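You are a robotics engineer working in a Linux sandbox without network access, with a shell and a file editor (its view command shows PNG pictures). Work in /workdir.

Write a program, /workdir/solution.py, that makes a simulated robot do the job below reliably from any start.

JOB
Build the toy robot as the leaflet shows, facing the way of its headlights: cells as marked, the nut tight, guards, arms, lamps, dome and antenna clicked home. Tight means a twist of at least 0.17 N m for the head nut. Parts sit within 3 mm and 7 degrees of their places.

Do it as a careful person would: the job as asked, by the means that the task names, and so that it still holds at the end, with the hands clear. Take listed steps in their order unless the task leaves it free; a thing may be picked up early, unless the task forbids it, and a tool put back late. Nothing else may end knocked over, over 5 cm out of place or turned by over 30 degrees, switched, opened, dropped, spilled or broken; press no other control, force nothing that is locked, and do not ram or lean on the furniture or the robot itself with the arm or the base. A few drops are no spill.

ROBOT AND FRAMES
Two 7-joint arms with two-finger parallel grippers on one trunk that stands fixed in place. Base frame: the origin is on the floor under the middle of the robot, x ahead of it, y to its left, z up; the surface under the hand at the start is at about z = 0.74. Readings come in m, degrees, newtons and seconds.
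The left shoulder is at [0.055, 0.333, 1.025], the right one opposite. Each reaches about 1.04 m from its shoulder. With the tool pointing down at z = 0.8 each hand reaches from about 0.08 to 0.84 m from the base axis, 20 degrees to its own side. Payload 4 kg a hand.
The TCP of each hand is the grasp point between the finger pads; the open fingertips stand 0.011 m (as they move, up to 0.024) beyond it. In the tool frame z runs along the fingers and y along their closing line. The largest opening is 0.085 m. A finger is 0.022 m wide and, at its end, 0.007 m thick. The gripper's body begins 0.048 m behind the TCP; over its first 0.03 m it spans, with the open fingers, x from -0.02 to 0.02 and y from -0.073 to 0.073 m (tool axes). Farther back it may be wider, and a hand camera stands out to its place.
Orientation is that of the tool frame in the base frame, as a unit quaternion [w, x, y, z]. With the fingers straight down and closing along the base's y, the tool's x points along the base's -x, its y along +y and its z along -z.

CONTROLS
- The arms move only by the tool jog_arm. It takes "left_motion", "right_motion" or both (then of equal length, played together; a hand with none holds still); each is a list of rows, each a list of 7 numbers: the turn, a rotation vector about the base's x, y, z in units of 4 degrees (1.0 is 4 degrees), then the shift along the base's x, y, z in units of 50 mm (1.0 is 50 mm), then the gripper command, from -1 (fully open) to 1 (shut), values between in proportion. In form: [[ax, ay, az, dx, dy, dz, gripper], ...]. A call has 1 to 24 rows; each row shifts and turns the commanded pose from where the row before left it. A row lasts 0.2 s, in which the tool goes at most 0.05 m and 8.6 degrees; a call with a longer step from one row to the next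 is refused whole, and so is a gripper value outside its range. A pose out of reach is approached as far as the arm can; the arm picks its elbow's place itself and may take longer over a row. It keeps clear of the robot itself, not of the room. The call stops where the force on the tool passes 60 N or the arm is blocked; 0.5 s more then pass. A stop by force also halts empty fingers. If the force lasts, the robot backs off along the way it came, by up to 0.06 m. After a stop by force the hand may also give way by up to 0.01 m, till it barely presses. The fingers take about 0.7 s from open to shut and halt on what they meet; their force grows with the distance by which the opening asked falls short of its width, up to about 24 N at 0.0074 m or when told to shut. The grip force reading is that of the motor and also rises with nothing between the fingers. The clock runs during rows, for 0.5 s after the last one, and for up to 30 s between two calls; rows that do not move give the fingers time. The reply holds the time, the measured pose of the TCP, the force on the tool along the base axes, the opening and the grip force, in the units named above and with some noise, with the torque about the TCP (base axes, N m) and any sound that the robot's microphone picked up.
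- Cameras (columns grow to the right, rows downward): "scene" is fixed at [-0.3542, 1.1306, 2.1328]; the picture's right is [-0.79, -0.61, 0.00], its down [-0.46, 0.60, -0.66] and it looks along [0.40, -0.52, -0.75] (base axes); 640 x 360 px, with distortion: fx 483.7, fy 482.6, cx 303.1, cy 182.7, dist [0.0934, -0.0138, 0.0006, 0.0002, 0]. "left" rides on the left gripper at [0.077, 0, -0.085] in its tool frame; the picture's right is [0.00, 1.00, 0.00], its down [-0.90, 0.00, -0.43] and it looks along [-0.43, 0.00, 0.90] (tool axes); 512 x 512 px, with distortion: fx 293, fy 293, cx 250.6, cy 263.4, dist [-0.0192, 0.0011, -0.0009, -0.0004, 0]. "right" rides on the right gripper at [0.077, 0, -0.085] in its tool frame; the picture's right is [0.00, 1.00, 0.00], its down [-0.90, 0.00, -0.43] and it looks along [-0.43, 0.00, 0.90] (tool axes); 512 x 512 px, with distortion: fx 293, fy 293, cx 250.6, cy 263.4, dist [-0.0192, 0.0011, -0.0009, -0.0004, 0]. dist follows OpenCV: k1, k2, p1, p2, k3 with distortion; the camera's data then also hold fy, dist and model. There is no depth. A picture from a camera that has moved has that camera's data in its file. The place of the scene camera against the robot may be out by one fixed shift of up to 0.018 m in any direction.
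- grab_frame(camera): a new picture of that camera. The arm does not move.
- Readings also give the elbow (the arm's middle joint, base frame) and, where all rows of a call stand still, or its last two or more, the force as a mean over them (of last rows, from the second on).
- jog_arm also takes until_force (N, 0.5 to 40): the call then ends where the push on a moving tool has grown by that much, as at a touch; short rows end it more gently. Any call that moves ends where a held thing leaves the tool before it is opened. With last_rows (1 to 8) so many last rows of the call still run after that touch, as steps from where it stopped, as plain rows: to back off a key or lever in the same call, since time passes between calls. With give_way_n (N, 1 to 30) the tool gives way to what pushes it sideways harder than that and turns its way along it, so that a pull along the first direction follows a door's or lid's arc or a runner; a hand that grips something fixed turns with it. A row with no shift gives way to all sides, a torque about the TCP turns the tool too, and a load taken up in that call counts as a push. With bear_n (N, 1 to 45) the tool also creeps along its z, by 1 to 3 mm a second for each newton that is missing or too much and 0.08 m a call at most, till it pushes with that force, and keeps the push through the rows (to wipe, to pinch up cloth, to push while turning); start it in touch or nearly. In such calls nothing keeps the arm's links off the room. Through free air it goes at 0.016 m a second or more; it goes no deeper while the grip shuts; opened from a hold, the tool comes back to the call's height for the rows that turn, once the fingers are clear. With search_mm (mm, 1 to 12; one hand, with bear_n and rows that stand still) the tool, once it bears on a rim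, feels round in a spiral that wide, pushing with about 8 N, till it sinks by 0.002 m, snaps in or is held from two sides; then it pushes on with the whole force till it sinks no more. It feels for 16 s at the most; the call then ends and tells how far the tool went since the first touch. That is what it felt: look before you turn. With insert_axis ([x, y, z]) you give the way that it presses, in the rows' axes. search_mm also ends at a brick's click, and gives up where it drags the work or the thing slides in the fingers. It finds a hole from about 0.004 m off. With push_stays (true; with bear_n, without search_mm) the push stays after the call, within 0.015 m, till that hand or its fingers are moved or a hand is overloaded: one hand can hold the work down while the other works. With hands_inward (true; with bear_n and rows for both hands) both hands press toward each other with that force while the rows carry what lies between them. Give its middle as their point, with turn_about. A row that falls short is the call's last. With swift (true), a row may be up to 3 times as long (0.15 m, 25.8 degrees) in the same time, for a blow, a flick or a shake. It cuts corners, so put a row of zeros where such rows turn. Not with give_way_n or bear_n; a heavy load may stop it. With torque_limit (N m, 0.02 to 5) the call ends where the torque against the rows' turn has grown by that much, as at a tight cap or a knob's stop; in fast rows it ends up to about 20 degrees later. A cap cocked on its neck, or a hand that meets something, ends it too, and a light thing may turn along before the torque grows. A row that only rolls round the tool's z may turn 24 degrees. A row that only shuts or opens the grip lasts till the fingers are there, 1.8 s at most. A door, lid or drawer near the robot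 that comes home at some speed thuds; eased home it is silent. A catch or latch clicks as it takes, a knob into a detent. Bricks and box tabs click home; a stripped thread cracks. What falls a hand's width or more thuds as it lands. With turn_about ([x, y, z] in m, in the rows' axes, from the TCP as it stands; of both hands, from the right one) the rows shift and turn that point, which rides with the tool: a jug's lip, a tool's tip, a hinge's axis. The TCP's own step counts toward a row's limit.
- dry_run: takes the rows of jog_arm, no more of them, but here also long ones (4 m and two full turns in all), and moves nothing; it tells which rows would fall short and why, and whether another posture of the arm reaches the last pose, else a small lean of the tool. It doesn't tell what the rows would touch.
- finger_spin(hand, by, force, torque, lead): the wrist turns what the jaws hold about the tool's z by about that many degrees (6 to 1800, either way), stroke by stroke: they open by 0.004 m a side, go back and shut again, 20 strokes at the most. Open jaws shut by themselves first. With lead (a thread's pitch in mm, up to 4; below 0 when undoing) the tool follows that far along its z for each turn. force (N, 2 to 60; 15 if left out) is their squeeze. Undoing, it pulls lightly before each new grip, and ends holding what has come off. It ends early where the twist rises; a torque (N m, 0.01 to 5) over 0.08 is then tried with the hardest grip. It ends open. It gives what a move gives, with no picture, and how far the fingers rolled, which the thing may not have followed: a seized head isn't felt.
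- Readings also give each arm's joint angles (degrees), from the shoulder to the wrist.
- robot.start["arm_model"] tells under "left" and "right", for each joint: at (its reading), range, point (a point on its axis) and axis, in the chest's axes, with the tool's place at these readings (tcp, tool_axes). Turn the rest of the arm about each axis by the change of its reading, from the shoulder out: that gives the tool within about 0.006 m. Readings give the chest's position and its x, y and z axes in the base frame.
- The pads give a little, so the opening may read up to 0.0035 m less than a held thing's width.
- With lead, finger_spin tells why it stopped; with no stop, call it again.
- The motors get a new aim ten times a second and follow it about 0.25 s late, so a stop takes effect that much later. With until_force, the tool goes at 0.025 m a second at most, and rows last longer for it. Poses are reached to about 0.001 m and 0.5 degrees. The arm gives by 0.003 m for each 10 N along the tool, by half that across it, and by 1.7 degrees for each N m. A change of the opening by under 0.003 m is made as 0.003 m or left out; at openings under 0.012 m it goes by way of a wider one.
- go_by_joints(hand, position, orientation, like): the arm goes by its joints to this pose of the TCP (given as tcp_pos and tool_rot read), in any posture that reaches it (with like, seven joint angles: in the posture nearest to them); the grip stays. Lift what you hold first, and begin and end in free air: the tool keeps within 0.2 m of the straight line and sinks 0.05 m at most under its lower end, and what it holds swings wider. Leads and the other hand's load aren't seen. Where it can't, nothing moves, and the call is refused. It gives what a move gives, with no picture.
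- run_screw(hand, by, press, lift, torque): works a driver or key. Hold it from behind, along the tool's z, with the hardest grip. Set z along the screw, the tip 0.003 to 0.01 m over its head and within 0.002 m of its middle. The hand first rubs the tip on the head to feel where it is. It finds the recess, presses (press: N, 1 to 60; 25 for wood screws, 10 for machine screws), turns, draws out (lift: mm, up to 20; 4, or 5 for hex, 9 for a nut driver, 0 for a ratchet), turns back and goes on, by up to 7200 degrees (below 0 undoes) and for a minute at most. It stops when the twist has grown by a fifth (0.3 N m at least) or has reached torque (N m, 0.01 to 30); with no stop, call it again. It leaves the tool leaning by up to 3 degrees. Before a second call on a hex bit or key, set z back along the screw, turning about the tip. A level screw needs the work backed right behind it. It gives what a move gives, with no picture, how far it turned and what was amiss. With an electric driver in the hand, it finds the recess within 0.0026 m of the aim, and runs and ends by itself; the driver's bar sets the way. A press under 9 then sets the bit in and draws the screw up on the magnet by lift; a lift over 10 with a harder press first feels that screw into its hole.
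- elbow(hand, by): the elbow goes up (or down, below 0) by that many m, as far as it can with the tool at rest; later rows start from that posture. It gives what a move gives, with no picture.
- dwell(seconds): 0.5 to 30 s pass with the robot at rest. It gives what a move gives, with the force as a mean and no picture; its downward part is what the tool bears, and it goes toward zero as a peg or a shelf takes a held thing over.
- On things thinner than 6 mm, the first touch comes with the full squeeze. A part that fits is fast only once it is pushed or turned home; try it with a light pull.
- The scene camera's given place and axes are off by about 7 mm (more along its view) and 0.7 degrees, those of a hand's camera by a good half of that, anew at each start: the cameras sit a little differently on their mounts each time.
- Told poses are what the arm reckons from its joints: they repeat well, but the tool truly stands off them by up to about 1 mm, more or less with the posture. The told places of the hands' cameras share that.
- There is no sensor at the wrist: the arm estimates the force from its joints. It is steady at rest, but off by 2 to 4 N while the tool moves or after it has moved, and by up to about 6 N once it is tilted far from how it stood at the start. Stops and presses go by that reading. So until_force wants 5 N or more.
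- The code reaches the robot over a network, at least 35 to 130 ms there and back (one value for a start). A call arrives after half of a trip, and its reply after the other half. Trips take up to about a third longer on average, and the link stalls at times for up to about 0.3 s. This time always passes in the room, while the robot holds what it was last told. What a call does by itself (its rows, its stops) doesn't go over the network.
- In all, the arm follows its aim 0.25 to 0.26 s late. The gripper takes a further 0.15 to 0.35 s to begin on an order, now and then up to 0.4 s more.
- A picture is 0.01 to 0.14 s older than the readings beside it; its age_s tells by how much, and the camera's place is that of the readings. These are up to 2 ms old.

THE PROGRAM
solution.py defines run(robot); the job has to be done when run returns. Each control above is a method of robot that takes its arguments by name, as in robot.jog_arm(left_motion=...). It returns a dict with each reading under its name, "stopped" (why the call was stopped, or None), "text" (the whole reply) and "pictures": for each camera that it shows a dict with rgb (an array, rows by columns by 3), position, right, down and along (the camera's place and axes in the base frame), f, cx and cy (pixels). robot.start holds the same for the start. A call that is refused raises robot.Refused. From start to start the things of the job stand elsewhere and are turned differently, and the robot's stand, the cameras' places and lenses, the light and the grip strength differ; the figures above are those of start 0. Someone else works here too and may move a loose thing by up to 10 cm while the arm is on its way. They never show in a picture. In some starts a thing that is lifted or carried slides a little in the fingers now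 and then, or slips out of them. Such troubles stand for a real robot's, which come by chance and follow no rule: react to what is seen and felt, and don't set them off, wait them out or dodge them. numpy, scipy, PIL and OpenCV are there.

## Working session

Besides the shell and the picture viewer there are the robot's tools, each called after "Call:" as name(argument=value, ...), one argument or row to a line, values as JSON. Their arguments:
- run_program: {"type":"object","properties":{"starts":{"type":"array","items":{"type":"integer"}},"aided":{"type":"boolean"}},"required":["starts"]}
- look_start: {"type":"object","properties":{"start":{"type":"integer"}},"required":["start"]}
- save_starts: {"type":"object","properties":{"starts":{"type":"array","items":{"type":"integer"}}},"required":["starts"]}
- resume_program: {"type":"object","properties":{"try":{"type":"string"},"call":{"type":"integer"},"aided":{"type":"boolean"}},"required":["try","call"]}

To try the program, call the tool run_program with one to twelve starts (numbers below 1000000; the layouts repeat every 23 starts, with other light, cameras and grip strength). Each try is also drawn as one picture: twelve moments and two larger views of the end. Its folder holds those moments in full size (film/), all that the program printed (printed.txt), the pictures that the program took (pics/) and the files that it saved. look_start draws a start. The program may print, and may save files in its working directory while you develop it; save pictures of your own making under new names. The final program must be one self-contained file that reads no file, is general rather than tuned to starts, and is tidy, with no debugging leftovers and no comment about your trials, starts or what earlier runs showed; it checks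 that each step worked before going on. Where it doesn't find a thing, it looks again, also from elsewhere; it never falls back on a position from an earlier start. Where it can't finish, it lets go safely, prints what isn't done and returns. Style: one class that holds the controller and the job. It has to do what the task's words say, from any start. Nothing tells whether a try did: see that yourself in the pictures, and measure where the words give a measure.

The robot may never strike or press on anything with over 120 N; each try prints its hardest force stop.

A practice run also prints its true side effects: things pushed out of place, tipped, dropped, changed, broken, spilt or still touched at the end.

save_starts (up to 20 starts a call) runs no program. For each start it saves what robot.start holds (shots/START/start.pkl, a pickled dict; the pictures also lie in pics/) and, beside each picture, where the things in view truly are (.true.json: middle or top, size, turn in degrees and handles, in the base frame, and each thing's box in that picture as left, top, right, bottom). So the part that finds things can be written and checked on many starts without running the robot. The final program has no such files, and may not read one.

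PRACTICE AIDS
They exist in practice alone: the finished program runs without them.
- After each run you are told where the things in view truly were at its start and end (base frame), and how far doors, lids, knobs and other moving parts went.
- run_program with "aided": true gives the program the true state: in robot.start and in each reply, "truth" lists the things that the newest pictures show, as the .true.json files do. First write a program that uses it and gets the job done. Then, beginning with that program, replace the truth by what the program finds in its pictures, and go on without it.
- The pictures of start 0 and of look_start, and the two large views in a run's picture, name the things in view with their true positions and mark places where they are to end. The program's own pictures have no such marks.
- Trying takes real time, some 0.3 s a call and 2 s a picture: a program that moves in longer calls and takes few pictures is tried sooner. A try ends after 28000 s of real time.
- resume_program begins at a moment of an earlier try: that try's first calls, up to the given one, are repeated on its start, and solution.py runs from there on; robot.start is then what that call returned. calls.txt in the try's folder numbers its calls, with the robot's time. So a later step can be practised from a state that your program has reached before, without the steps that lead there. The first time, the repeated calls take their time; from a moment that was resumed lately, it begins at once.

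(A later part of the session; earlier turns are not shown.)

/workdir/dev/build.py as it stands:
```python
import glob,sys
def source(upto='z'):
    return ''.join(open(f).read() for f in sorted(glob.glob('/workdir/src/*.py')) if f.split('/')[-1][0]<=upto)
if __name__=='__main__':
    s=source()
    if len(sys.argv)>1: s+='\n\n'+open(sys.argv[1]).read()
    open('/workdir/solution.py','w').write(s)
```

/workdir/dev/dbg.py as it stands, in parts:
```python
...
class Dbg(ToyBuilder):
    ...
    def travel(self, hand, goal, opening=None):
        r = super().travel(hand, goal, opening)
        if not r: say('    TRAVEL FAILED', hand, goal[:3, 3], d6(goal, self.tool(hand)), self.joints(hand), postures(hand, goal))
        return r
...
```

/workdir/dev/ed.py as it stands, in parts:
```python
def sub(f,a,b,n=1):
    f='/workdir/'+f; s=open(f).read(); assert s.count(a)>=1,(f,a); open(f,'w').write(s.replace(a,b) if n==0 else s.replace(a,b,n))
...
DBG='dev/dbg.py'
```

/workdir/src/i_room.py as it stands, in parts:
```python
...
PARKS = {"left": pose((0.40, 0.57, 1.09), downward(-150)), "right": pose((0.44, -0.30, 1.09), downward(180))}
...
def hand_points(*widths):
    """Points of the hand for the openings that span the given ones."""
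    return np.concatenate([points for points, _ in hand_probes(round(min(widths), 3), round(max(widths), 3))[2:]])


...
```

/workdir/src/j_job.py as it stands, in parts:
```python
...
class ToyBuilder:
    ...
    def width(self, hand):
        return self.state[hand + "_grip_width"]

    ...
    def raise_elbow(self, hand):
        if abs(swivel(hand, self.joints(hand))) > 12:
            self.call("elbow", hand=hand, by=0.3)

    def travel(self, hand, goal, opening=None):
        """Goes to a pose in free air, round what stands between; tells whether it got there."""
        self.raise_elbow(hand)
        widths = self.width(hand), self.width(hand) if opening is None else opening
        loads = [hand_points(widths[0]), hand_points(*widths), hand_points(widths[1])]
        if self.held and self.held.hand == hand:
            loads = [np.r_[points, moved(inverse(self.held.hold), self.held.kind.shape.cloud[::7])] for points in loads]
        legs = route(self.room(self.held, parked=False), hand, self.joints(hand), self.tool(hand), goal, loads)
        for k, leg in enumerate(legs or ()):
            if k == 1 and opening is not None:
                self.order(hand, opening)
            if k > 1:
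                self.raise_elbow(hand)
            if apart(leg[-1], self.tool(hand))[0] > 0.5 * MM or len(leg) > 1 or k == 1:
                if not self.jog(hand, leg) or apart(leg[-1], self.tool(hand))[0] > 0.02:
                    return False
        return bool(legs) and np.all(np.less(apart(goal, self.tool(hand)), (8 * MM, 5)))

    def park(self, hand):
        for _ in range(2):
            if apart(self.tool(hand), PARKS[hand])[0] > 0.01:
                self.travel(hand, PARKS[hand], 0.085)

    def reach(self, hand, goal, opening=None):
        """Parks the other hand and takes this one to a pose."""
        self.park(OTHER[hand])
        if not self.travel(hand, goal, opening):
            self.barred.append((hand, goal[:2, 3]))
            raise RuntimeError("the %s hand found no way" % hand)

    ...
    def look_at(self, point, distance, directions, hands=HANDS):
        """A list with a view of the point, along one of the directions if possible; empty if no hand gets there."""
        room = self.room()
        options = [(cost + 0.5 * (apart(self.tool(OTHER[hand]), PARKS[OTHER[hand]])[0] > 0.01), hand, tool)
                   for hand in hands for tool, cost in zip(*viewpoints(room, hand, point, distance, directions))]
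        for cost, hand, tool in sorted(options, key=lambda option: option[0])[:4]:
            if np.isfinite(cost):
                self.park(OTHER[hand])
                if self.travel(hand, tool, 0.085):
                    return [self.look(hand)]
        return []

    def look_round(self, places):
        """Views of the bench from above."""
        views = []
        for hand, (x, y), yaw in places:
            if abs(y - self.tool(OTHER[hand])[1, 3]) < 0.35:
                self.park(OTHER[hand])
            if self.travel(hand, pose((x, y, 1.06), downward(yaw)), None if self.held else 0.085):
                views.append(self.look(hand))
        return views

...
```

```bash
cd /workdir; cat src/h_find.py
```

```text
# ---------------------------------------------------------------- finding things on the bench

SIDES = [np.eye(4), turn(0, 90), turn(0, -90), turn(1, 90), turn(1, -90), turn(0, 180)]
ROUND = 24


def come_to_rest(shape, side):
    """The orientation into which a shape falls from one of its sides."""
    tips = turn(2, np.arange(0, 360, 30)) @ turn(1, 1) @ turn(2, -np.arange(0, 360, 30))
    for _ in range(40):
        tries = np.r_[[side], tips @ side]
        side = tries[np.argmin(np.max(tries[:, 2, :3] @ (shape.middle - shape.corners).T, axis=1) + 3e-5 * (np.arange(13) > 0))]
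    return side


def kind_of(name, key, spins, common, rare, count=1, reversible=False):
    """A part's telling material, how many turns about z leave it the same, which of the SIDES it often lies on and
    which after a fall, and whether it is the same upside down."""
    shape = SHAPES[name]
    rests = [come_to_rest(shape, SIDES[int(k)]) for k in common + rare]
    return Record(name=name, shape=shape, key=MATERIAL[key], spins=spins, count=count, sides=rests, common=rests[:len(common)] or rests,
                  reversal=shift(2 * shape.centre[2] * UP) @ SIDES[5] if reversible else np.eye(4))


KINDS = {row[0]: kind_of(*row) for row in (
    ("base", "grey", 1, "0", ""), ("torso", "blue", 1, "0", "135"), ("cover", "blue", 2, "0", "135"), ("head", "grey", 1, "0", "35"),
    ("guard", "red", 2, "0", "15", 2), ("panel", "cream", 1, "", "4"), ("antenna", "red", ROUND, "", "1"),
    ("waist ring", "black", ROUND, "0", "1", 1, True), ("arm", "black", 1, "012", "35", 2), ("cell", "navy", ROUND, "01", "5", 2),
    ("dome", "orange", ROUND, "0", "15"), ("backpack", "gold", 1, "0134", ""), ("neck ring", "brass", ROUND, "0", "1", 1, True),
    ("nut", "brass", ROUND, "015", ""), ("claw", "red", 1, "0", "134", 2, True),
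    ("green lamp", "green", ROUND, "01", ""), ("red lamp", "red", ROUND, "01", ""))}
# Turns that leave a part's outline the same, but not its face.
TWINS = {**dict.fromkeys(("base", "torso", "head", "panel"), turn(2, 180)), "backpack": shift(0, 0, 0.05) @ turn(0, 180)}
HOMES = {"panel": shift(np.r_[PANEL_SLOT, 0] * MM) @ turn(2, 180), "antenna": shift(np.r_[ANTENNA_BLOCK, 0] * MM)}
BENCH = np.array([(-0.183, -0.61), (0.34, 0.58)])


def lookup(view, points, table):
    """The entries of a picture-sized table under world points; zero out of view."""
    pixels, depth = project(view, points)
    pixels[depth < 0.02] = -9
    return cv2.remap(table, np.clip(pixels, -9, 999).astype(np.float32), None, cv2.INTER_NEAREST)


def uncovered(view, bodies):
    """The pixels that show neither the fingers nor one of the bodies."""
    size = view.image.shape[1::-1]
    free = render(view, list(bodies) + [(view.fingers, view.tool)], np.r_[0, 0, size], 2).face < 0
    return cv2.erode(cv2.resize(free.astype(np.float32), size, interpolation=cv2.INTER_NEAREST), np.ones((3, 3)))


def on_bench(view, mat):
    """The pixels that look at the part of the table where things may lie."""
    size = view.image.shape[1::-1]
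    pixels = np.stack(np.meshgrid(np.arange(1.5, size[0], 4), np.arange(1.5, size[1], 4)), axis=-1)
    local = moved(inverse(mat), at_height(view, pixels, TABLE_TOP))[..., :2]
    return cv2.resize(np.float32(np.all((local > BENCH[0]) & (local < BENCH[1]), axis=-1)), size)


def best_border(views, places, inside, outside):
    """The place that has wood on the outside of a border and none on its inside."""
    score = np.zeros(len(places))
    for view in views:
        wood = (cv2.blur(COLOUR_FITS[view.tones, MATERIAL["wood"]], (3, 3)) + 1) * uncovered(view, [])
        for k in range(0, len(places), 4000):
            within, beyond = (lookup(view, moved(places[k:k + 4000], side), wood) for side in (inside, outside))
            score[k:k + 4000] += np.sum((beyond - within) * (within * beyond > 0), axis=1)
    return places[np.argmax(score)]


def grid_of(xs, ys, z, yaws):
    x, y, yaw = np.reshape(np.meshgrid(xs, ys, yaws), (3, -1))
    places = turn(2, yaw)
    places[:, :3, 3] = np.c_[x, y, np.full(len(x), z)]
    return places


def border(half_x, half_y, count):
    """Points along a rectangle's four sides."""
    corners = oblong(half_x, half_y)
    points = np.linspace(corners, np.roll(corners, -1, axis=0), count + 2)[1:-1].reshape(-1, 2)
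    return np.c_[points, np.zeros(len(points))] * MM


def find_mat(views):
    places = grid_of(np.arange(0.3, 0.68, 0.008), np.arange(-0.14, 0.26, 0.008), MAT_TOP, (-3, -1.5, 0, 1.5, 3))
    guess = best_border(views, places, border(131, 421, 12), border(149, 439, 12))
    return fit(MAT, guess, certainty((0.01, 0.01, 1e-4), (0.02, 0.02, 2)), views, [], (8, 4, 2))


def find_leaflet(views, mat):
    card = turn(1, -65) @ shift(0.15, 0, 0)
    inside, outside = (moved(card, border(150 + d, 220 + d, 8)) for d in (-12, 12))
    places = mat @ grid_of(np.arange(0.1, 0.46, 0.012), np.arange(-0.5, 0.5, 0.012), TABLE_TOP - MAT_TOP, np.arange(-42, 43, 4))
    guess = best_border(views, places, inside, outside)
    return fit(LEAFLET, guess, certainty((0.01, 0.01, 0.001), (0.1, 0.1, 3)), views, [], (8, 5, 3))


def floor_under(mat, points):
    local = moved(inverse(mat), points)
    return np.where(np.all(np.abs(local[..., :2]) < np.multiply(MAT_HALF, MM), axis=-1), MAT_TOP, TABLE_TOP)


def standing(shape, orientation, spot):
    """A shape in the given orientation with its middle over a spot and its lowest point on it."""
    R = orientation[:3, :3]
    return pose(spot - np.r_[(R @ shape.middle)[:2], np.min(shape.corners @ R[2])], R)


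def settled(shape, T, mat):
    """The pose in which a part comes to rest below T, and how sure that makes it; over the mat's edge it tips."""
    middle = moved(T, shape.middle)
    local = moved(inverse(mat), middle)
    beyond = np.abs(local[:2]) - np.multiply(MAT_HALF, MM)
    edge = mat @ turn(2, 90 * np.argmax(beyond) + 180 * (local[np.argmax(beyond)] < 0))
    tips = np.arange(0, 33, 2) if -2 * MM < beyond.max() < shape.radius else np.zeros(1)
    tipped = shift(middle) @ edge @ turn(1, tips) @ inverse(edge)
    tipped[:, :3, 3] = middle
    tipped = tipped @ shift(-middle) @ T
    points = moved(tipped, shape.cloud)
    lift = np.max(floor_under(mat, points) - points[..., 2], axis=1)
    best = np.argmin(lift + 1e-5 * tips)
    level = np.ptp(floor_under(mat, points[best] + 2 * MM * np.sign(points[best] - middle))) == 0
    prior = certainty((0.01, 0.01, 3e-4), (1.0, 1.0, 20)) if level else certainty((0.01, 0.01, 0.003), (4, 10, 20), edge)
    return shift(0, 0, lift[best]) @ tipped[best], prior


def stand_of(kind, mat):
    """A list with a part's pose in its stand, if it has one."""
    return [mat @ HOMES[kind.name]] if kind.name in HOMES else []


def hot_spots(kind, views, mat):
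    """Places on the bench that show a part's telling colour, the likeliest first."""
    shape, step = kind.shape, 4 * MM
    x, y = np.meshgrid(*[np.arange(*ends, step) for ends in BENCH.T])
    points = moved(mat, np.stack([x, y, np.full(x.shape, min(abs(shape.middle[2]), 0.03) + 2 * MM)], axis=-1))
    heat = sum(lookup(v, points, np.maximum(COLOUR_ODDS[v.tones, kind.key] - 1, 0) * v.free) for v in views)
    heat = heat / np.maximum(sum(lookup(v, points, v.free) for v in views), 1)
    size = min(shape.radius, 0.06) / step
    heat = cv2.GaussianBlur(heat, (0, 0), 0.45 * size)
    peaks = (heat == ndimage.maximum_filter(heat, int(1.5 * size))) & (heat > 0.08 * heat.max() + 0.01)
    return points[peaks][np.argsort(-heat[peaks])]


def guesses_at(kind, spot, views, mat, sides):
    """A part on each side and in each heading, slid about a spot to where its colours suit best; best first."""
    shape = kind.shape
    size = min(shape.radius, 0.075)
    scale, half, slide = size / 15, 22, 12
    offsets = np.moveaxis(np.mgrid[-half - slide:half + slide + 1, -half - slide:half + slide + 1], 0, -1)
    points = spot + scale * np.stack([offsets[..., 1], -offsets[..., 0], 0 * offsets[..., 0]], axis=-1)
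    merit = lambda v: lookup(v, points[half:-half, half:-half], v.free).mean() / np.linalg.norm(v.camera[:3, 3] - spot) ** 2
    layers = []
    for view in sorted(views, key=merit)[-2:]:
        eye = view.camera[:3, 3]
        overhead = Record(camera=pose(eye, turn(0, 180)), focal=np.full(2, (eye[2] - spot[2]) / scale),
                          centre=half + (eye - spot)[:2] * (1, -1) / scale)
        odds = {m: lookup(view, points, COLOUR_ODDS[view.tones, m] * view.free) for m in np.unique(shape.materials)}
        layers.append((overhead, odds))
    guesses = []
    for side in sides:
        for yaw in np.arange(0, 360 / (kind.spins if abs(side[2, 2]) > 0.9 else 1), 15):
            T = standing(shape, turn(2, yaw) @ side, np.r_[spot[:2], floor_under(mat, spot)])
            score = 0
            for overhead, odds in layers:
                drawn = render(overhead, [(shape, T)], np.array([0, 0, 2 * half + 1, 2 * half + 1]))
                materials = drawn.materials[drawn.face]
                score = score + sum(cv2.matchTemplate(odds[m], np.float32(materials == m), cv2.TM_CCORR) for m in odds)
            row, column = np.unravel_index(np.argmax(score), score.shape)
            guesses.append((score.max(), shift((column - slide) * scale, (slide - row) * scale, 0) @ T))
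    return [T for _, T in sorted(guesses, key=lambda guess: -guess[0])]


def difference(kind, A, B):
    """The angle between two poses of a part, where turns that leave it the same don't count."""
    spins = kind.spins
    if spins == ROUND:
        return angle(A[:3, 2], B[:3, 2])
    return min(apart(A @ turn(2, 360 * k / spins), B)[1] for k in range(spins))


def contrast(views, shape, T, rivals, bodies):
    """The colour evidence for and against a shape at T, from the pixels that would differ with the rivals in its stead."""
    gains = [np.zeros(0)]
    for view in views:
        box = window(view, shape, T, 4)
        if box is not None:
            others = bystanders(view, shape, T, bodies) + [(view.fingers, view.tool)]
            this, that = (drawn.materials[drawn.face] for drawn in (render(view, some + others, box) for some in ([(shape, T)], rivals)))
            patch = np.s_[box[1]:box[3], box[0]:box[2]]
            differ = ndimage.binary_erosion(this != that, np.ones((2, 2))) & (view.image[patch].max(2) < 250)
            fits = COLOUR_FITS[view.tones[patch][differ]]
            fits[:, MATERIAL["other"]] = np.maximum(fits[:, MATERIAL["mat"]], fits[:, MATERIAL["wood"]])
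            gains.append(fits[np.arange(len(fits)), this[differ]] - fits[np.arange(len(fits)), that[differ]])
    gains = np.concatenate(gains)
    return gains[gains > 0].sum(), -gains[gains < 0].sum()


def judged(shape, guess, prior, views, bodies, reaches=(7, 4, 2.5, 1.5), start=None):
    """A fit with its colour evidence, its score in log odds, and its merit, which is near 1 for a true find."""
    found = fit(shape, guess, prior, views, bodies, reaches, start)
    pro, contra = contrast(found.views, shape, found.T, [], bodies)
    strayed = offset(found.T, guess)
    found.share, found.evidence = (pro + 1) / (pro + contra + 2), pro + contra
    found.score = found.support + 0.15 * (pro - contra) - strayed @ prior @ strayed / 2
    found.merit = (found.match + found.share) / 1.2 - 0.5
    return found


def lead_of(best, rivals):
    """How far a score is ahead of its rivals, in units of what chance makes of it; it is plain beyond 1."""
    return (best.score - max(rival.score for rival in rivals)) / np.sqrt(2 * abs(best.score) + 20)


def socket_proof(T, views):
    """Evidence that the backpack's socket, a dark spot, is at the end where T has it."""
    total = 0.0
    for view, (sign, end) in itertools.product(views, ((1, T), (-1, T @ TWINS["backpack"]))):
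        spots = moved(end, np.c_[np.r_[circle(1.5, 6), np.zeros((1, 2)), circle(6.5, 8)], np.full(15, 50)] * MM)
        to_eye = view.camera[:3, 3] - spots[6]
        size = view.focal[0] * 6.4 * MM * (end[:3, 2] @ to_eye) / (to_eye @ to_eye)
        grey = lookup(view, spots[None], np.float32(view.image.sum(2)) * view.free)[0]
        if size > 2 and grey.min() > 0:
            total += sign * np.clip(0.78 - grey[:7].min() / np.median(grey[7:]), -0.2, 0.3) * (size - 2) * 2
    return total


def twin_proof(kind, T, views, bodies):
    """Evidence that a part is as at T, not as its twin; it is plain beyond 1 or -1."""
    if kind.name == "backpack":
        return socket_proof(T, views)
    return np.subtract(*contrast(views, kind.shape, T, [(kind.shape, T @ TWINS[kind.name])], bodies)) / 150


def identify(kind, spot, views, bodies, mat, sides, known=()):
    """The pose at a spot that the views bear out best, with its lead; their free pixels must be marked."""
    twin = TWINS.get(kind.name, kind.reversal)
    differs = lambda A, B: min(difference(kind, A, B), difference(kind, A @ twin, B)) > 30
    homes = [home for home in stand_of(kind, mat) if np.linalg.norm((home[:3, 3] - spot)[:2]) < 0.03]
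    stood = lambda T: (pose(np.r_[T[:2, 3], MAT_TOP], T), certainty((0.002, 0.002, 0.0006), (3, 3, 2)))
    judge = lambda T: judged(kind.shape, *(stood(T) if homes and T[2, 2] > 0.9 else settled(kind.shape, T, mat)), views, bodies)
    guesses, rivals = guesses_at(kind, spot, views, mat, sides), []
    for k, T in enumerate(guesses):
        new_side = all(angle(T[2, :3], other[2, :3]) > 30 for other in rivals)
        if all(differs(T, other) for other in rivals) and (new_side or len(rivals) < 4 and k < 40):
            rivals.append(T)
    fits = [judge(T) for T in [*known, *homes, *rivals]]
    best = max(fits, key=lambda found: found.score)
    pivot = shift(moved(best.T, kind.shape.centre))
    fits += [judge(pivot @ turn(2, yaw) @ inverse(pivot) @ best.T) for yaw in (0, -12, 12, 180)]
    best = max(fits, key=lambda found: found.score)
    lead = lead_of(best, [Record(score=0)] + [found for found in fits if differs(found.T, best.T)])
    if kind.name in TWINS:
        proof = twin_proof(kind, best.T, best.views, bodies)
        best, lead = judge(best.T @ twin) if proof < 0 else best, min(lead, abs(proof))
    elif best.T[2, 2] < -0.5:
        best.T = best.T @ twin
    best.lead = lead
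    return best


def in_fingers(shape, hold, width, view, bodies, doubt):
    """The pose of a held part that a view bears out best. It may have slid; the farther it would have swung, the
    poorer the fit must be, and the plainer the lead."""
    local = moved(inverse(hold), shape.cloud)
    outside = np.maximum(np.abs(local[:, ::2] - (0, finger_tip(width) - 18 * MM)) - (11 * MM, 18 * MM), 0).sum(1)
    gap = outside - np.abs(local[:, 1])
    pivot = view.tool @ shift(local[gap < gap.min() + 1.5 * MM].mean(0) * (1, 0, 1))
    guess = view.tool @ inverse(hold)
    lever, fall = pivot[:3, 3] - guess[:3, 3], np.degrees(np.arctan2(-view.tool[2, 0], -view.tool[2, 2]))

    def tried(across, along, swung, swings, slides, ways=(0,)):
        fits = []
        for way, swing, slide in itertools.product(ways, swings, slides):
            frame = pivot @ turn(1, way)
            start = frame @ shift(slide * MM * UP) @ turn(1, swing) @ inverse(frame) @ guess
            prior = certainty((across * MM, 0.25 * MM, along * MM), (1, swung, 1), frame, lever)
            fits.append(judged(shape, guess, prior, [view], bodies, start=start))
        return max(fits, key=lambda found: found.score)

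    best = tried(0.8, 1.0, 2, (0,), (0,))
    for good, lead, *search_for in ((np.inf, 0.6, 1.0, 4, 2.5, (0,), (-4, 0, 4, 8), (0, fall)[:1 + (abs(fall) > 15)]),
                                    (np.inf if doubt else 0.85, 1.0, 3, 4, 12, (0, -8, 8, -18, 18), (0, -4, 5)),
                                    (0.7, 2.5, 4, 5, 40, (-30, 30, -45, 45, -62, 62, -80, 80), (0, -4, 5))):
        if best.merit < good and lead_of(other := tried(*search_for), [best]) > lead:
            best = other
    return best


def on_seat(shape, seat, depth, play, views, bodies):
    """The pose at or over a seat that the views bear out best, whether that is home, and the lead of that answer."""
    fits = []
    for up in np.r_[np.arange(0, min(depth + 3 * MM, 0.024), 4 * MM), np.arange(0.024, depth + 3 * MM, 7 * MM)]:
        if up < 0.024 or max(found.merit for found in fits) < 0.85:
            fits.append(judged(shape, shift(up * UP) @ seat, certainty((0.0007, 0.0007, 0.002), (2, 2, 3)), views, bodies, (4, 2.5, 1.5)))
            fits[-1].home = np.all(np.less(apart(fits[-1].T, seat), (play, 5)))
    best = max(fits, key=lambda found: found.score)
    best.lead = lead_of(best, [Record(score=0)] + [found for found in fits if found.home != best.home])
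    return best


def mark_free(views, bodies, mat):
    for view in views:
        view.free = uncovered(view, bodies) * on_bench(view, mat)


def search(kind, views, bodies, mat, sides):
    """The best find of a part anywhere on the bench, among what the bodies leave uncovered."""
    mark_free(views, bodies, mat)
    best = Record(merit=0, lead=0)
    for spot in [home[:3, 3] for home in stand_of(kind, mat)] + list(hot_spots(kind, views, mat)[:5]):
        best = max(best, identify(kind, spot, views, bodies, mat, sides), key=lambda found: found.merit)
        if best.merit > 0.85 or best.merit > 0.6 and kind.name in HOMES and best.T[2, 2] > 0.9:
            break
    return best
```

```bash
cd /workdir; sed -n 262,280p src/j_job.py; cat dev/dbg.py; cat dev/st.py dev/p3.py dev/p4.py; cat dev/ed.py
```

```text
        part.T, part.views = nearest_alike(kind, found.T, part.T), views

    def study(self, part):
        """Looks at a loose part from more sides until it is plain which way it lies."""
        shape = part.kind.shape
        axis = part.T[:3, 0 if abs(part.T[2, 2]) > 0.7 else 2]
        for turns in (0, 90, 45) if part.kind.name in TWINS else (90, 0):
            if not part.plain:
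                sights = [slope(bearing(axis) + turns + back, 50) for back in (0, 180)]
                for view in self.look_at(moved(part.T, shape.middle), 0.2 + shape.radius, sights):
                    self.inspect(part, view)

    def track(self, view, parent):
        """Brings the toy's pose, and that of one of its parts, into line with a view."""
        base, parts = self.toy["base"], list(self.toy.values())
        before, others, view.slack = base.T, self.bodies(*parts), 0.05 * MM
        whole = joined([(p.kind.shape, inverse(before) @ p.T) for p in parts])
        found = judged(whole, levelled(before), certainty((0.002, 0.002, 0.0007), (0.15, 0.15, 0.5)), [view], others, (6, 3, 2, 1.5))
        if found.merit < 0.7:

import pickle, time, sys, traceback, os, glob
np.set_printoptions(precision=2, suppress=True, linewidth=200)
cv2.setNumThreads(1)
LOG = open('log.txt', 'w', buffering=1)
def say(*a): print(*a, file=LOG)
B = None; CAP = 2150
FAULTS = [('panel', .33)] + [(n, .1) for n in ('left arm', 'right claw', 'green lamp', 'dome', 'antenna', 'backpack', 'nut')]
LAST = {}
def _spy(name):
    plain = globals()[name]
    def logged(*a, **k):
        f = plain(*a, **k); LAST.setdefault(name, []).append(Record(**{q: v for q, v in vars(f).items() if q != 'views'})); del LAST[name][:-30]
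        return f
    globals()[name] = logged
for _n in ('fit', 'identify', 'on_seat', 'best_press', 'search', 'judged', 'in_fingers'): _spy(_n)
def d6(A, Bb, frame=None):
    d = offset(A, Bb); R = np.eye(3) if frame is None else frame[:3, :3]
    return '[%.1f %.1f %.1f | %.1f %.1f %.1f]' % (*(d[:3] @ R * 1000), *np.degrees(d[3:] @ R))
class Spy:
    def __init__(self, robot): self.real, self.start, self.Refused, self.n, self.hand = robot, robot.start, robot.Refused, 0, 'left'
    def __getattr__(me, name):
        def f(**k):
            try: r = getattr(me.real, name)(**k)
            except me.Refused as e: say('      REFUSED', name, e); raise
            me.n += 1; t = r['text']
            if r.get('time', 0) > CAP: raise TimeoutError('cap')
            if name == 'grab_frame': return r
            extra = [l for l in t.split('\n') if not any(l.startswith(k) for k in ('time', 'left_', 'right_', 'chest', 'truth', 'left joints', 'right joints', 'stopped in'))]
            if name != 'dwell': me.hand = k.get('hand') or ('left' if 'left_motion' in k else 'right')
            h = me.hand
            if r['stopped'] or name not in ('jog_arm', 'dwell', 'elbow') or 'bear_n' in k or 'heard' in t or 'leant' in t:
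                st = (r['stopped'] or '').replace('the force on the tool changed by as much as was asked; the commanded pose now lies on the row\'s line, as far along as the tool got', 'touch').replace('stopped in ', '')
                say('      #%d t=%.0f %s %s %s F=%s z=%.1f w=%.1f | %s' % (me.n, r['time'], name, {q: v for q, v in k.items() if 'motion' not in q and q != 'insert_axis'}, st, np.array(r[h + '_contact_force']), r[h + '_tcp_pos'][2] * 1000, r[h + '_grip_width'] * 1000, ' '.join(extra)[:400]))
            return r
        return f
class Pick(pickle.Pickler):
    def persistent_id(self, o):
        if isinstance(o, Record):
            for n, k in KINDS.items():
                if o is k: return 'K' + n
            if o is LEAFLET: return 'L'
            if o is STANDS: return 'S'
            if o is LEAFLET_FOOT: return 'F'
            if hasattr(o, 'image'): return 'V'
class Unpick(pickle.Unpickler):
    def persistent_load(self, i): return KINDS[i[1:]] if i[0] == 'K' else {'L': LEAFLET, 'S': STANDS, 'F': LEAFLET_FOOT, 'V': None}[i]
class Dbg(ToyBuilder):
    cur = 'survey'; nv = 0; resumed = None
    def look(self, hand):
        v = super().look(hand); self.nv += 1; v.n = self.nv; v.width = self.width(hand)
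        cv2.imwrite('v%03d.png' % v.n, v.image[:, :, ::-1]); self.keep(v, 'look', self.held)
        return v
    def keep(self, v, tag, focus):
        if not hasattr(v, 'n'): return
        parts = [(p.kind.name, p.T, p is focus) for p in self.parts if p.T is not None]
        for f in glob.glob('v%03d_look.pkl' % v.n): os.remove(f)
        pickle.dump(dict(tag=self.cur + ' ' + tag, camera=v.camera, tool=v.tool, told=v.told, focal=v.focal, centre=v.centre, white=v.white, hand=v.hand, hold0=getattr(v, 'hold0', None), width=v.width, parts=parts, toy={k: p.T for k, p in self.toy.items()}, fixtures=[self.leaflet[0][1], self.mat] if self.leaflet else [], truth=self.state.get('truth')), open('v%03d_%s.pkl' % (v.n, tag), 'wb'))
    def recover(self, part):
        say('    RECOVER', part.kind.name, part.last); super().recover(part); say('    recovered', part.T[:3, 3], 'merit %.2f' % LAST['search'][-1].merit if LAST.get('search') else '')
    def travel(self, hand, goal, opening=None):
        r = super().travel(hand, goal, opening)
        if not r: say('    TRAVEL FAILED', hand, goal[:3, 3], d6(goal, self.tool(hand)), self.joints(hand), postures(hand, goal))
        return r
    faults = None; armed = 0
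    def jog(self, hand, poses):
        if self.armed and self.held and self.held.hand == hand:
            if len(poses) < self.armed: self.armed -= len(poses)
            else:
                k, self.armed = self.armed, 0; super().jog(hand, poses[:k])
                say('  INJECTED DROP z=%.0f' % (self.tool(hand)[2, 3] * 1000)); self.grip(hand, self.held.width + 0.012); self.call('dwell', seconds=0.5); self.grip(hand, 0); poses = poses[k:]
        return super().jog(hand, poses)
    def survey(self):
        if self.resumed: return
        self.rng = np.random.default_rng(int(self.state['pictures']['left']['rgb'][::7, ::7].sum()))
        self.faults = [n for n, p in FAULTS if self.rng.random() < p] if self.state.get('truth') else []; say('faults', self.faults)
        super().survey(); say('survey t=%.0f cpu=%.0f' % (self.state['time'], time.process_time()), 'base', self.toy['base'].T[:2, 3], round(heading(self.toy['base'].T)), 'missing', [p.kind.name for p in self.parts if p.T is None], 'unsure', [p.kind.name for p in self.parts if not p.plain])
    def persist(self, step):
        if self.resumed:
            if step.label != self.resumed: return True
            self.resumed = None
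        return super().persist(step)
    def mount(self, step):
        with open('state_%04d.pkl' % self.robot.n, 'wb') as f: Pick(f).dump({k: v for k, v in vars(self).items() if k not in ('robot', 'setbacks', 'state')} | dict(clock=self.state['time'], tcp=self.state['left_tcp_pos'], joints0={h: self.joints(h) for h in HANDS}, ncalls=self.robot.n))
        try: r = super().mount(step)
        except Exception as e:
            say('  !! SETBACK', repr(e), [f.name for f in traceback.extract_tb(e.__traceback__)][2:]); raise
        if not r: say('  !! AGAIN')
        return r
    def take(self, part, move):
        a, b = move.start @ move.hold, move.goal @ move.hold
        say('  take %s%s %s cost %.1f lean %.0f/%.0f open %.0f at %s up %.0f->%.0f tip %s' % (part.kind.name, ' TO HAND' * hasattr(move, 'onward'), move.hand, move.cost, angle(a[:3, 2], -UP), angle(b[:3, 2], -UP), move.opening * 1000, part.T[:3, 3], angle(move.start[:3, 2], UP), angle(move.goal[:3, 2], UP), (moved(move.hold, finger_tip(move.width) * UP) * 1000).round()))
        super().take(part, move); say('  taken w=%.1f/%.1f' % (self.width(move.hand) * 1000, move.width * 1000))
        if self.faults and self.cur in self.faults: self.faults.remove(self.cur); self.armed = int(self.rng.integers(*((8, 22) if self.cur == 'panel' else (2, 16))))
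    def set_down(self, goal):
        say('  SET DOWN', self.held.kind.name, goal[:3, 3]); super().set_down(goal)
    def study(self, part):
        if not part.plain: say('    study', part.kind.name)
        super().study(part)
    def inspect(self, part, view):
        T = part.T; LAST.pop('identify', 0)
        try: super().inspect(part, view)
        finally:
            i = LAST['identify']
            say('    v%d inspect' % view.n, part.T is not None and d6(part.T, T), 'm=%.2f' % i[0].merit, 'lead', ' '.join('%.1f' % f.lead for f in i), 'plain' if part.plain else 'UNSURE', 'ALONE' if len(i) > 1 and len(part.views) == 1 else ''); self.keep(view, 'inspect', part)
    def regard_held(self, view, doubt=False):
        part = self.held; h = part.hold; c = shift(part.kind.shape.centre); view.hold0 = h
        try: super().regard_held(view, doubt)
        finally:
            f = LAST['in_fingers'][-1]
            say('    v%d held %s m=%.2f n=%d' % (view.n, d6(inverse(part.hold) @ c, inverse(h) @ c), f.merit, f.seen)); self.keep(view, 'held', part)
    def track(self, view, parent):
        T = self.toy['base'].T; P = inverse(T) @ parent.T; LAST['judged'] = []
        try: super().track(view, parent)
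        except RuntimeError: say('    v%d toy LOST' % view.n); raise
        T2 = self.toy['base'].T; F = LAST['judged']
        say('    v%d toy %s m=%.2f' % (view.n, d6(T2, T, T), F[0].merit), ('parent %s m=%.2f' % (d6(inverse(T2) @ parent.T, P), LAST['fit'][-1].match)) if parent is not self.toy['base'] else '')
        if self.held: self.keep(view, 'held', self.held)
    def lower(self, step, peck):
        super().lower(step, peck); say('  lowered to %.1f' % (self.height(step) * 1000), 'peck', peck * 1000, 'F', np.array(self.state[self.held.hand + '_contact_force']))
    def press(self, step, part):
        say('  PRESS'); r = super().press(step, part); p = LAST['best_press'][-1]; say('  pressed', part.fast, p.hand, 'cost %.1f lean %.0f' % (p.cost, angle(p.tool[:3, 2], -UP))); return r
    def retake(self, step, part):
        say('  RETAKE'); return super().retake(step, part)
    def measure(self, step, views):
        f = super().measure(step, views); part = self.toy[step.label]; seat = nearest_alike(part.kind, self.toy[step.parent].T @ step.seat, f.T)
        if self.cur != 'review' or f.merit < .7 or not f.home:
            say('  v%d CHECK %s home=%s fast=%s %s m=%.2f lead %.1f ev %.0f' % (views[-1].n, step.label, f.home, part.fast, d6(f.T, seat, self.toy['base'].T), f.merit, f.lead, f.evidence))
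        if self.cur != 'review': T = part.T; part.T = f.T; self.keep(views[-1], 'check', part); part.T = T
        return f
    def review(self):
        self.cur = 'review'; say('== review  #%d t=%.0f' % (self.robot.n, self.state['time'])); r = super().review()
        say('  REVIEW', [s.label for s in r]); return r

def run(robot):
    global B
    B = Dbg(Spy(robot))
    if robot.start['time'] > 1:
        best = None
        for f in sorted(glob.glob('/workdir/runs/*/state_*.pkl')):
            try: d = Unpick(open(f, 'rb')).load()
            except Exception: continue
            miss = sum(np.abs(d['joints0'][h] - B.joints(h)).sum() for h in HANDS) + abs(d['clock'] - robot.start['time']) / 50
            if best is None or miss < best[0]: best = miss, f, d
        say('resumed from', best[:2]); vars(B).update(best[2]); B.resumed = B.cur; B.robot.n = B.ncalls
        for p in B.parts: p.views = []
    try: left = B.build(); print('LEFT', left)
    except Exception as e: say(traceback.format_exc()); print('EXC', B.cur, repr(e))
    print('t=%.0f cpu=%.0f' % (B.state['time'], time.process_time())); say('== end t=%.0f' % B.state['time'])
# load a saved state for offline planning
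from S import *
import pickle,glob,time,resource,cProfile,pstats
rss=lambda:resource.getrusage(0).ru_maxrss/1024
class Unpick(pickle.Unpickler):
    def persistent_load(self, i): return KINDS[i[1:]] if i[0] == 'K' else {'L': LEAFLET, 'S': STANDS, 'F': LEAFLET_FOOT, 'V': None}[i]
def state(run,n):
    f=glob.glob(f'/workdir/runs/{run}/state_{n:04d}.pkl')[0]; d=Unpick(open(f,'rb')).load()
    B=ToyBuilder(Record(start={},Refused=KeyError)); vars(B).update(d)
    for h in HANDS:
        B.state[h+'_joint angles']=d['joints0'][h]
    for p in B.parts: p.views=[]
    return B
def step(l): return [s for s in STEPS if s.label==l][0]
def desc(m):
    if not np.isfinite(m.cost): return 'inf'
    a,b=m.start@m.hold,m.goal@m.hold
    return '%.1f%s %d/%d w%.0f'%(m.cost,m.hand[0],angle(a[:3,2],-UP),angle(b[:3,2],-UP),m.width*1000)
# whole fetch chain, offline
from V import *
import sys
PJ={h:postures(h,PARKS[h]) for h in HANDS}
def desc(m):
    a,b=m.start@m.hold,m.goal@m.hold
    return '%.1f%s %d/%d w%.0f'%(m.cost,m.hand[0],angle(a[:3,2],-UP),angle(b[:3,2],-UP),m.width*1000)
class Fake(ToyBuilder):
    def __init__(s,mat,lf,found):
        ToyBuilder.__init__(s,Record(start={},Refused=KeyError)); s.mat=mat; s.leaflet=[(LEAFLET,lf)]; found=list(found)
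        for p in s.parts:
            k=[i for i,f in enumerate(found) if f[0]==p.kind.name][0]; p.T=found.pop(k)[1]; p.plain=True
        s.log=[]
    def take(s,part,move): s.held=part; s.log.append(desc(move)+(' x%.0f'%(moved(move.hold,finger_tip(move.width)*UP)[0]*1000) if part.kind.name=='arm' else ''))
    def set_down(s,goal):
        part=s.held; s.held=None; shape=part.kind.shape
        part.T=standing(shape,aligning(goal[:3,:3]@side_of(goal)[2,:3],UP)@goal,np.r_[moved(goal,shape.middle)[:2],MAT_TOP]); s.log.append('>%d'%angle(goal[:3,2],UP))
    def hand_over(s,move):
        o=move.onward; move.goal=move.goal@aligning(o.hold[:3,2],-UP); s.log.append('>HAND '+desc(o)); g=move.hand; jg=postures(g,move.goal@move.hold); goal=move.goal@o.hold@shift(-.13*UP)
        room=room_round(s.mat,s.bodies(s.held),{g:jg,o.hand:PJ[o.hand]},MAT_TOP+.06,[]); L=[hand_points(.085)]*3
        legs=route(room,o.hand,PJ[o.hand][0],PARKS[o.hand],goal,L) or route(room,o.hand,PJ[o.hand][0],PARKS[o.hand],goal@shift(-.03*UP),L) or route(room,o.hand,PJ[o.hand][0],PARKS[o.hand],goal@shift(-.06*UP),L); s.log.append('route '+str(len(legs) if legs else (reach_cost(room,o.hand,goal),postures(o.hand,goal),cdist(skeleton(o.hand,np.nan_to_num(postures(o.hand,goal)))[0],room.arms[g]).min())))
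        room=room_round(s.mat,s.bodies(s.held),{g:jg,o.hand:postures(o.hand,move.goal@o.hold)},MAT_TOP+.06,[]); a=move.goal@move.hold@shift(-.12*UP)
        legs=route(room,g,postures(g,a)[0],a,PARKS[g],L); s.log.append('back %s'%(legs and len(legs)))
        return o
def chain(name,mat,lf,found,only=None):
    B=Fake(mat,lf,found); res=[]; t0=time.time()
    for st in STEPS:
        B.log=[]; t=time.time()
        if only and not any(o in st.label for o in only): part=B.loose(st.kind)[0]; m=Record(cost=0)
        else:
            try: m=B.fetch(st); part=B.held
            except RuntimeError: m=Record(cost=99); part=B.loose(st.kind)[0]; B.log.append('FAILS')
        B.held=None; B.toy[st.label]=part; part.T=B.toy[st.parent].T@st.seat
        if len(B.log)>1 or m.cost>5 or st.swings and B.log: res.append('%s: %s'%(st.label,' '.join(B.log))+(' %.0fs'%(time.time()-t) if time.time()-t>8 else ''))
    print(name,'%.0fs'%(time.time()-t0),B.toy['base'].T[:2,3].round(2),round(heading(B.toy['base'].T)),' | '.join(res),flush=True)
if __name__=='__main__':
    only=[a for a in sys.argv[1:] if not a.isdigit()]
    for s in [int(a) for a in sys.argv[1:] if a.isdigit()]:
        mat,lf,out,cams=pickle.load(open(f'det{s}.pkl','rb')); chain(s,mat.T,lf.T,[(f.name,f.T) for f in out],only)
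# every part from every rest, offline
from p3 import *
def trial(s,only,seed=0):
    mat,lf,out,cams=pickle.load(open(f'det{s}.pkl','rb')); B=Fake(mat.T,lf.T,[(f.name,f.T) for f in out]); rng=np.random.default_rng(s+seed); done=set()
    for st in STEPS:
        part=B.loose(st.kind)[0]; k=st.kind; T0=part.T; rest=[p for p in B.loose(k) if p is not part]; keep=[p.T for p in rest]
        if k.name not in done and (not only or any(o in st.label for o in only)):
            done.add(k.name); res=[]
            for p in rest: B.parts.remove(p) if False else None
            sides=k.sides+([k.sides[0]@turn(2,180)] if k.name=='panel' else [])
            for side in sides:
                room=B.room(part)
                for _ in range(200):
                    spot=np.r_[T0[:2,3]+rng.normal(0,.04,2),MAT_TOP]; T=standing(k.shape,turn(2,rng.uniform(0,360))@side,spot); P=moved(T,k.shape.cloud)
                    if np.abs(room.layers[2].take(relief_cells(P))-MAT_TOP-.0025).max()<.001: break
                part.T=T; part.shunned=[]; B.log=[]; t=time.time(); loose=B.loose; B.loose=lambda kind:[part]
                try: B.fetch(st)
                except RuntimeError: B.log.append('FAILS')
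                B.loose=loose; B.held=None
                if len(B.log)>1 or 'FAILS' in B.log or k.name in HOMES: res.append('[%d] %s%s'%([side_of(T) is x for x in SIDES].index(True),' '.join(B.log),' %.0fs'%(time.time()-t) if time.time()-t>10 else ''))
            if res: print(s,k.name,' '.join(res),flush=True)
        B.toy[st.label]=part; part.T=B.toy[st.parent].T@st.seat
if __name__=='__main__':
    only=[a for a in sys.argv[1:] if not a.isdigit()]
    for s in [int(a) for a in sys.argv[1:] if a.isdigit()]: trial(s,only)
def sub(f,a,b,n=1):
    f='/workdir/'+f; s=open(f).read(); assert s.count(a)>=1,(f,a); open(f,'w').write(s.replace(a,b) if n==0 else s.replace(a,b,n))
def cut(f,a,b,new):
    f='/workdir/'+f; s=open(f).read(); i=s.index(a); j=s.index(b,i) if b else len(s); open(f,'w').write(s[:i]+new+s[j:])
A,Bk,C,D,Er,F,G,H,I,J=['src/'+n+'.py' for n in 'a_head b_kin c_mesh d_shapes e_render f_colour g_fit h_find i_room j_job'.split()]
DBG='dev/dbg.py'
```

```bash
cd /workdir/dev; cat > e1.py <<'E'
from ed import *
sub(J,'''        self.raise_elbow(hand)
        widths = self.width(hand), self.width(hand) if opening is None else opening
        loads = [hand_points(widths[0]), hand_points(*widths), hand_points(widths[1])]
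        if self.held and self.held.hand == hand:
            loads =''','''        self.raise_elbow(hand)
        holding = self.held and self.held.hand == hand
        widths = self.width(hand), self.width(hand) if holding else opening
        loads = [hand_points(widths[0]), hand_points(*widths), hand_points(widths[1])]
        if holding:
            loads =''')
sub(J,'def travel(self, hand, goal, opening=None):\n        """Goes to a pose in free air, round what stands between; tells whether it got there."""','def travel(self, hand, goal, opening=0.085):\n        """Goes to a pose in free air, round what stands between; tells whether it got there. An empty hand takes on\n        the opening on its way."""')
sub(J,'if k == 1 and opening is not None:','if k == 1 and not holding:')
sub(J,'self.travel(hand, PARKS[hand], 0.085)','self.travel(hand, PARKS[hand])')
sub(J,'def reach(self, hand, goal, opening=None):','def reach(self, hand, goal, opening=0.085):')
sub(J,'self.travel(hand, tool, 0.085)','self.travel(hand, tool)')
sub(J,', None if self.held else 0.085)',')')
sub(DBG,'def travel(self, hand, goal, opening=None)','def travel(self, hand, goal, opening=0.085)')
E
python e1.py; python build.py dbg.py; cat S.py; python lg.py 012_start108 -v | head -90 | cut -c1-330
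```

```text
import sys,glob,os; sys.path.insert(0,'/workdir/dev')
os.environ.setdefault('OPENBLAS_NUM_THREADS','1')
import linecache
_src=''.join(open(_f).read() for _f in sorted(glob.glob('/workdir/src/*.py')))
linecache.cache['SRC']=(len(_src),None,_src.splitlines(True),'SRC')
exec(compile(_src,'SRC','exec'))
cv2.setNumThreads(1)
np.set_printoptions(precision=4,suppress=True,linewidth=160)
##### 012_start108
== right guard  #72 t=147 cpu=73
 take guard left cost 5.7 lean 11/20 open 37 at [0.24 -0.09 0.75] up 31->0 tip [-0. 0. 7.]
 TRAVEL FAILED left [0.22 -0.09 0.83] [-172.7 -265.2 -21.6 | 15.0 -15.9 -162.7] [28.6 24. 15.7 120. -24.6 38.8 -69.4] [[75.82 32.81 0. 108.34 17.5 36.85 -1.27]]
 !! (the left hand found no way) take, reach
== right guard  #72 t=147 cpu=79
 take guard right cost 6.2 lean 15/22 open 37 at [0.24 -0.09 0.75] up 31->0 tip [0. -1. 5.]
 TRAVEL FAILED right [0.22 -0.08 0.83] [-218.7 217.8 -263.1 | -16.4 -0.5 90.1] [33.3 9.7 35.2 89.1 -5.5 82.5 2.1] [[70.82 24.56 -0. 128.68 24.28 34.8 -1.07]]
 !! (the right hand found no way) take, reach
== right guard  #75 t=166 cpu=84
 take guard left cost 8.7 lean 11/20 open 37 at [0.24 -0.09 0.75] up 31->0 tip [-0. 0. 7.]
 TRAVEL FAILED left [0.22 -0.09 0.83] [-179.0 -655.7 -259.1 | 10.7 -7.5 -117.5] [-18.6 14.5 22.5 82.5 -5.5 84.1 11.5] [[75.82 32.81 0. 108.34 17.5 36.85 -1.27]]
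 !! (the left hand found no way) take, reach
== right guard  #75 t=166 cpu=90
 take guard right cost 9.2 lean 22/27 open 37 at [0.24 -0.09 0.75] up 31->0 tip [4. 0. 7.]
 TRAVEL FAILED right [0.22 -0.08 0.83] [-218.9 217.8 -262.0 | -23.4 6.5 88.6] [33.3 9.7 35.2 89.1 -5.5 82.5 2.1] [[73.17 29.66 -0. 121.17 22.03 46.46 -0.98]]
 !! (the right hand found no way) take, reach
== left cell  #170 t=436 cpu=142
 take cell left cost 5.6 lean 23/53 open 61 at [0.26 0.39 0.76] up 90->90 tip [-6. 0. -0.]
 v24 inspect [-0.1 0.2 -1.1 | -0.1 -0.1 -0.0] m=1.14 lead 5.5 12.5 plain 
 TRAVEL FAILED left [0.43 0.14 0.84] [-2.0 -10.1 -13.1 | -0.4 0.1 -0.0] [24.3 66.2 7.2 53.6 -9. 113.2 -2.2] [[22.22 67.6 0. 52.82 -5.76 111.79 -6.26]]
 !! (the left hand found no way) [place, reach]
== cover  #237 t=561 cpu=149
 take cover left cost 2.5 lean 27/27 open 77 at [0.31 0.51 0.75] up 1->0 tip [-0. 23. 8.]
 v31 inspect [-1.4 -0.3 -0.3 | -0.6 -0.2 -0.0] m=1.14 lead 9.8 12.3 plain 
 #252 t=593 {} row 7 (left hand): the held thing left the tool; the commanded pose is now the measured one F=[-0.9 -0.1 -3.4] z=795.4 w=55.2 | 
 !! (the cover slipped out of the fingers) call, call
== cover  #253 t=594 cpu=152
 RECOVER cover [0.31 0.51 0.77]
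 recovered [0.3 0.51 0.75] merit 1.15
 take cover left cost 4.0 lean 27/27 open 77 at [0.3 0.51 0.75] up 0->0 tip [-0. 24. 9.]
 v34 inspect [-1.6 0.2 -0.1 | 0.0 0.3 -0.0] m=1.13 lead 12.2 18.8 plain 
 v35 held [0.5 -0.1 -1.2 | 0.0 0.6 0.3] m=1.11 n=174
 v35 toy [-0.6 -0.5 0.6 | -0.2 -0.0 0.1] m=0.98 
 v36 held [0.0 0.0 -0.1 | 0.1 0.0 0.0] m=1.09 n=174
 v36 toy [0.2 0.1 0.0 | 0.0 -0.0 -0.0] m=0.98 
 lowered to -0.3  F [-1.6 0. 1. ]
 v37 toy [0.1 0.1 -0.2 | 0.1 -0.0 -0.0] m=0.95 
 v37 CHECK cover home=True fast=False [-0.3 -0.3 -0.2 | 0.0 -0.0 0.2] m=1.04 lead 7.6 ev 7999
== panel  #401 t=893 cpu=208
 take panel right cost 4.0 lean 18/18 open 15 at [0.28 0.3 0.75] up 1->0 tip [0. 18. 45.]
 v50 inspect [-0.2 -0.6 0.3 | -0.4 -0.4 0.0] m=1.02 lead 0.0 1.8 plain 
 v51 held [3.0 0.0 -5.5 | -0.0 0.9 0.1] m=1.07 n=59
 v51 toy [0.7 0.7 0.1 | 0.0 -0.1 -0.1] m=1.00 parent [0.1 0.1 0.1 | 0.1 -0.0 -0.1] m=0.81
 v52 held [0.1 -0.1 -0.2 | 0.3 0.2 -0.3] m=0.95 n=58
 v52 toy [-0.2 1.0 0.4 | 0.3 0.0 -1.4] m=0.93 parent [-0.3 0.2 -0.5 | 0.3 0.3 -0.5] m=0.80
 lowered to 34.4  F [-7.5 4.2 14.5]
 v53 held [4.9 0.0 -5.2 | -0.0 -0.2 0.0] m=1.08 n=63
 v53 toy [-0.5 -1.2 0.2 | -0.2 -0.1 -0.2] m=0.89 parent [0.0 -0.1 -0.1 | -0.0 -0.1 -0.0] m=0.81
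 !! (the panel has shifted too far in the fingers) insert, align
== panel  #436 t=949 cpu=212
 SET DOWN panel [0.28 0.3 0.75]
 v54 held [-0.2 0.0 0.3 | -0.1 -0.2 0.0] m=1.04 n=63
 #446 t=967 {uf: 8} row 4 (right hand): touch F=[-1.5 -1.3 1.1] z=819.1 w=3.9 | 
 v55 inspect [-0.7 -1.0 -0.0 | 0.3 2.1 179.8] m=0.67 lead 0.0 UNSURE 
 study panel
 v56 inspect [-7.1 3.7 0.4 | 1.6 5.2 -165.8] m=0.76 lead 3.1 3.2 plain 
 take panel right cost 4.1 lean 23/18 open 15 at [0.27 0.3 0.75] up 5->0 tip [-0. 22. 44.]
 v57 inspect [6.6 8.9 1.8 | 13.1 2.0 -13.3] m=0.81 lead 0.9 4.1 plain 
 !! (the panel lies otherwise than planned) take, take
== panel  #459 t=988 cpu=216
 take panel right cost 4.4 lean 54/36 open 15 at [0.28 0.31 0.75] up 18->0 tip [-0. 17. 45.]
 v58 inspect [1.6 -2.0 -0.9 | 0.1 -0.3 -0.2] m=0.58 lead 0.0 4.3 plain 
 #473 t=1020 {} F=[-0.6 -1.2 -0.3] z=1054.4 w=3.9 | the left upper arm leant on something, up to 23 N
 v59 held [1.4 -0.9 -8.6 | 1.9 2.5 -0.3] m=0.68 n=51
 v59 toy [-0.2 -1.0 0.2 | 0.1 -0.0 0.3] m=0.88 parent [0.2 -0.4 0.2 | -0.3 -0.1 -0.2] m=0.85
 !! (the panel has shifted too far in the fingers) insert, align
== panel  #478 t=1027 cpu=219
 SET DOWN panel [0.28 0.31 0.75]
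 TRAVEL FAILED right [0.28 0.27 0.83] [122.1 4.9 -94.2 | -22.1 57.2 -85.9] [57.1 43.9 -0.3 89.3 -62.9 60.2 13.3] [[56.76 49.39 -0. 114.71 -137.35 44. -12.61]]
 !! (the right hand found no way) set_down, reach
== panel  #482 t=1038 cpu=219
 SET DOWN panel [0.28 0.31 0.75]
 v60 held [-4.9 0.2 -10.1 | -0.1 -3.4 0.6] m=0.81 n=45
 v61 inspect [0.0 -4.8 0.1 | 1.6 2.2 179.8] m=0.57 lead 0.0 UNSURE 
 study panel
 v62 inspect [-5.7 -0.9 0.3 | -0.8 12.6 154.6] m=0.70 lead 3.7 5.2 plain ALONE
 take panel left cost 4.8 lean 35/27 open 15 at [0.27 0.3 0.75] up 8->0 tip [-0. -19. 44.]
 v63 inspect [7.7 -2.7 0.1 | -2.8 1.4 19.5] m=0.47 lead 1.4 5.2 plain 
 !! (the panel lies otherwise than planned) take, take
== panel  #505 t=1083 cpu=222
 take panel left cost 5.4 lean 38/27 open 15 at [0.28 0.29 0.75] up 11->0 tip [-0. -19. 44.]
 v64 inspect [-3.4 -7.5 0.3 | -11.6 6.6 3.4] m=0.60 lead 0.0 4.5 plain 
 !! (the panel lies otherwise than planned) take, take
== panel  #508 t=1088 cpu=224
 take panel left cost 4.8 lean 41/18 open 15 at [0.28 0.29 0.75] up 23->0 tip [-0. -22. 44.]
 v65 inspect [1.4 -7.1 11.3 | -5.8 -0.3 1.4] m=0.78 lead 0.0 4.8 plain 
 !! (the panel lies otherwise than planned) take, take
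== panel  #512 t=1095 cpu=225
 take panel TO HAND left cost 3.6 lean 55/68 open 15 at [0.28 0.28 0.76] up 28->50 tip [-0. -2. 29.]
```

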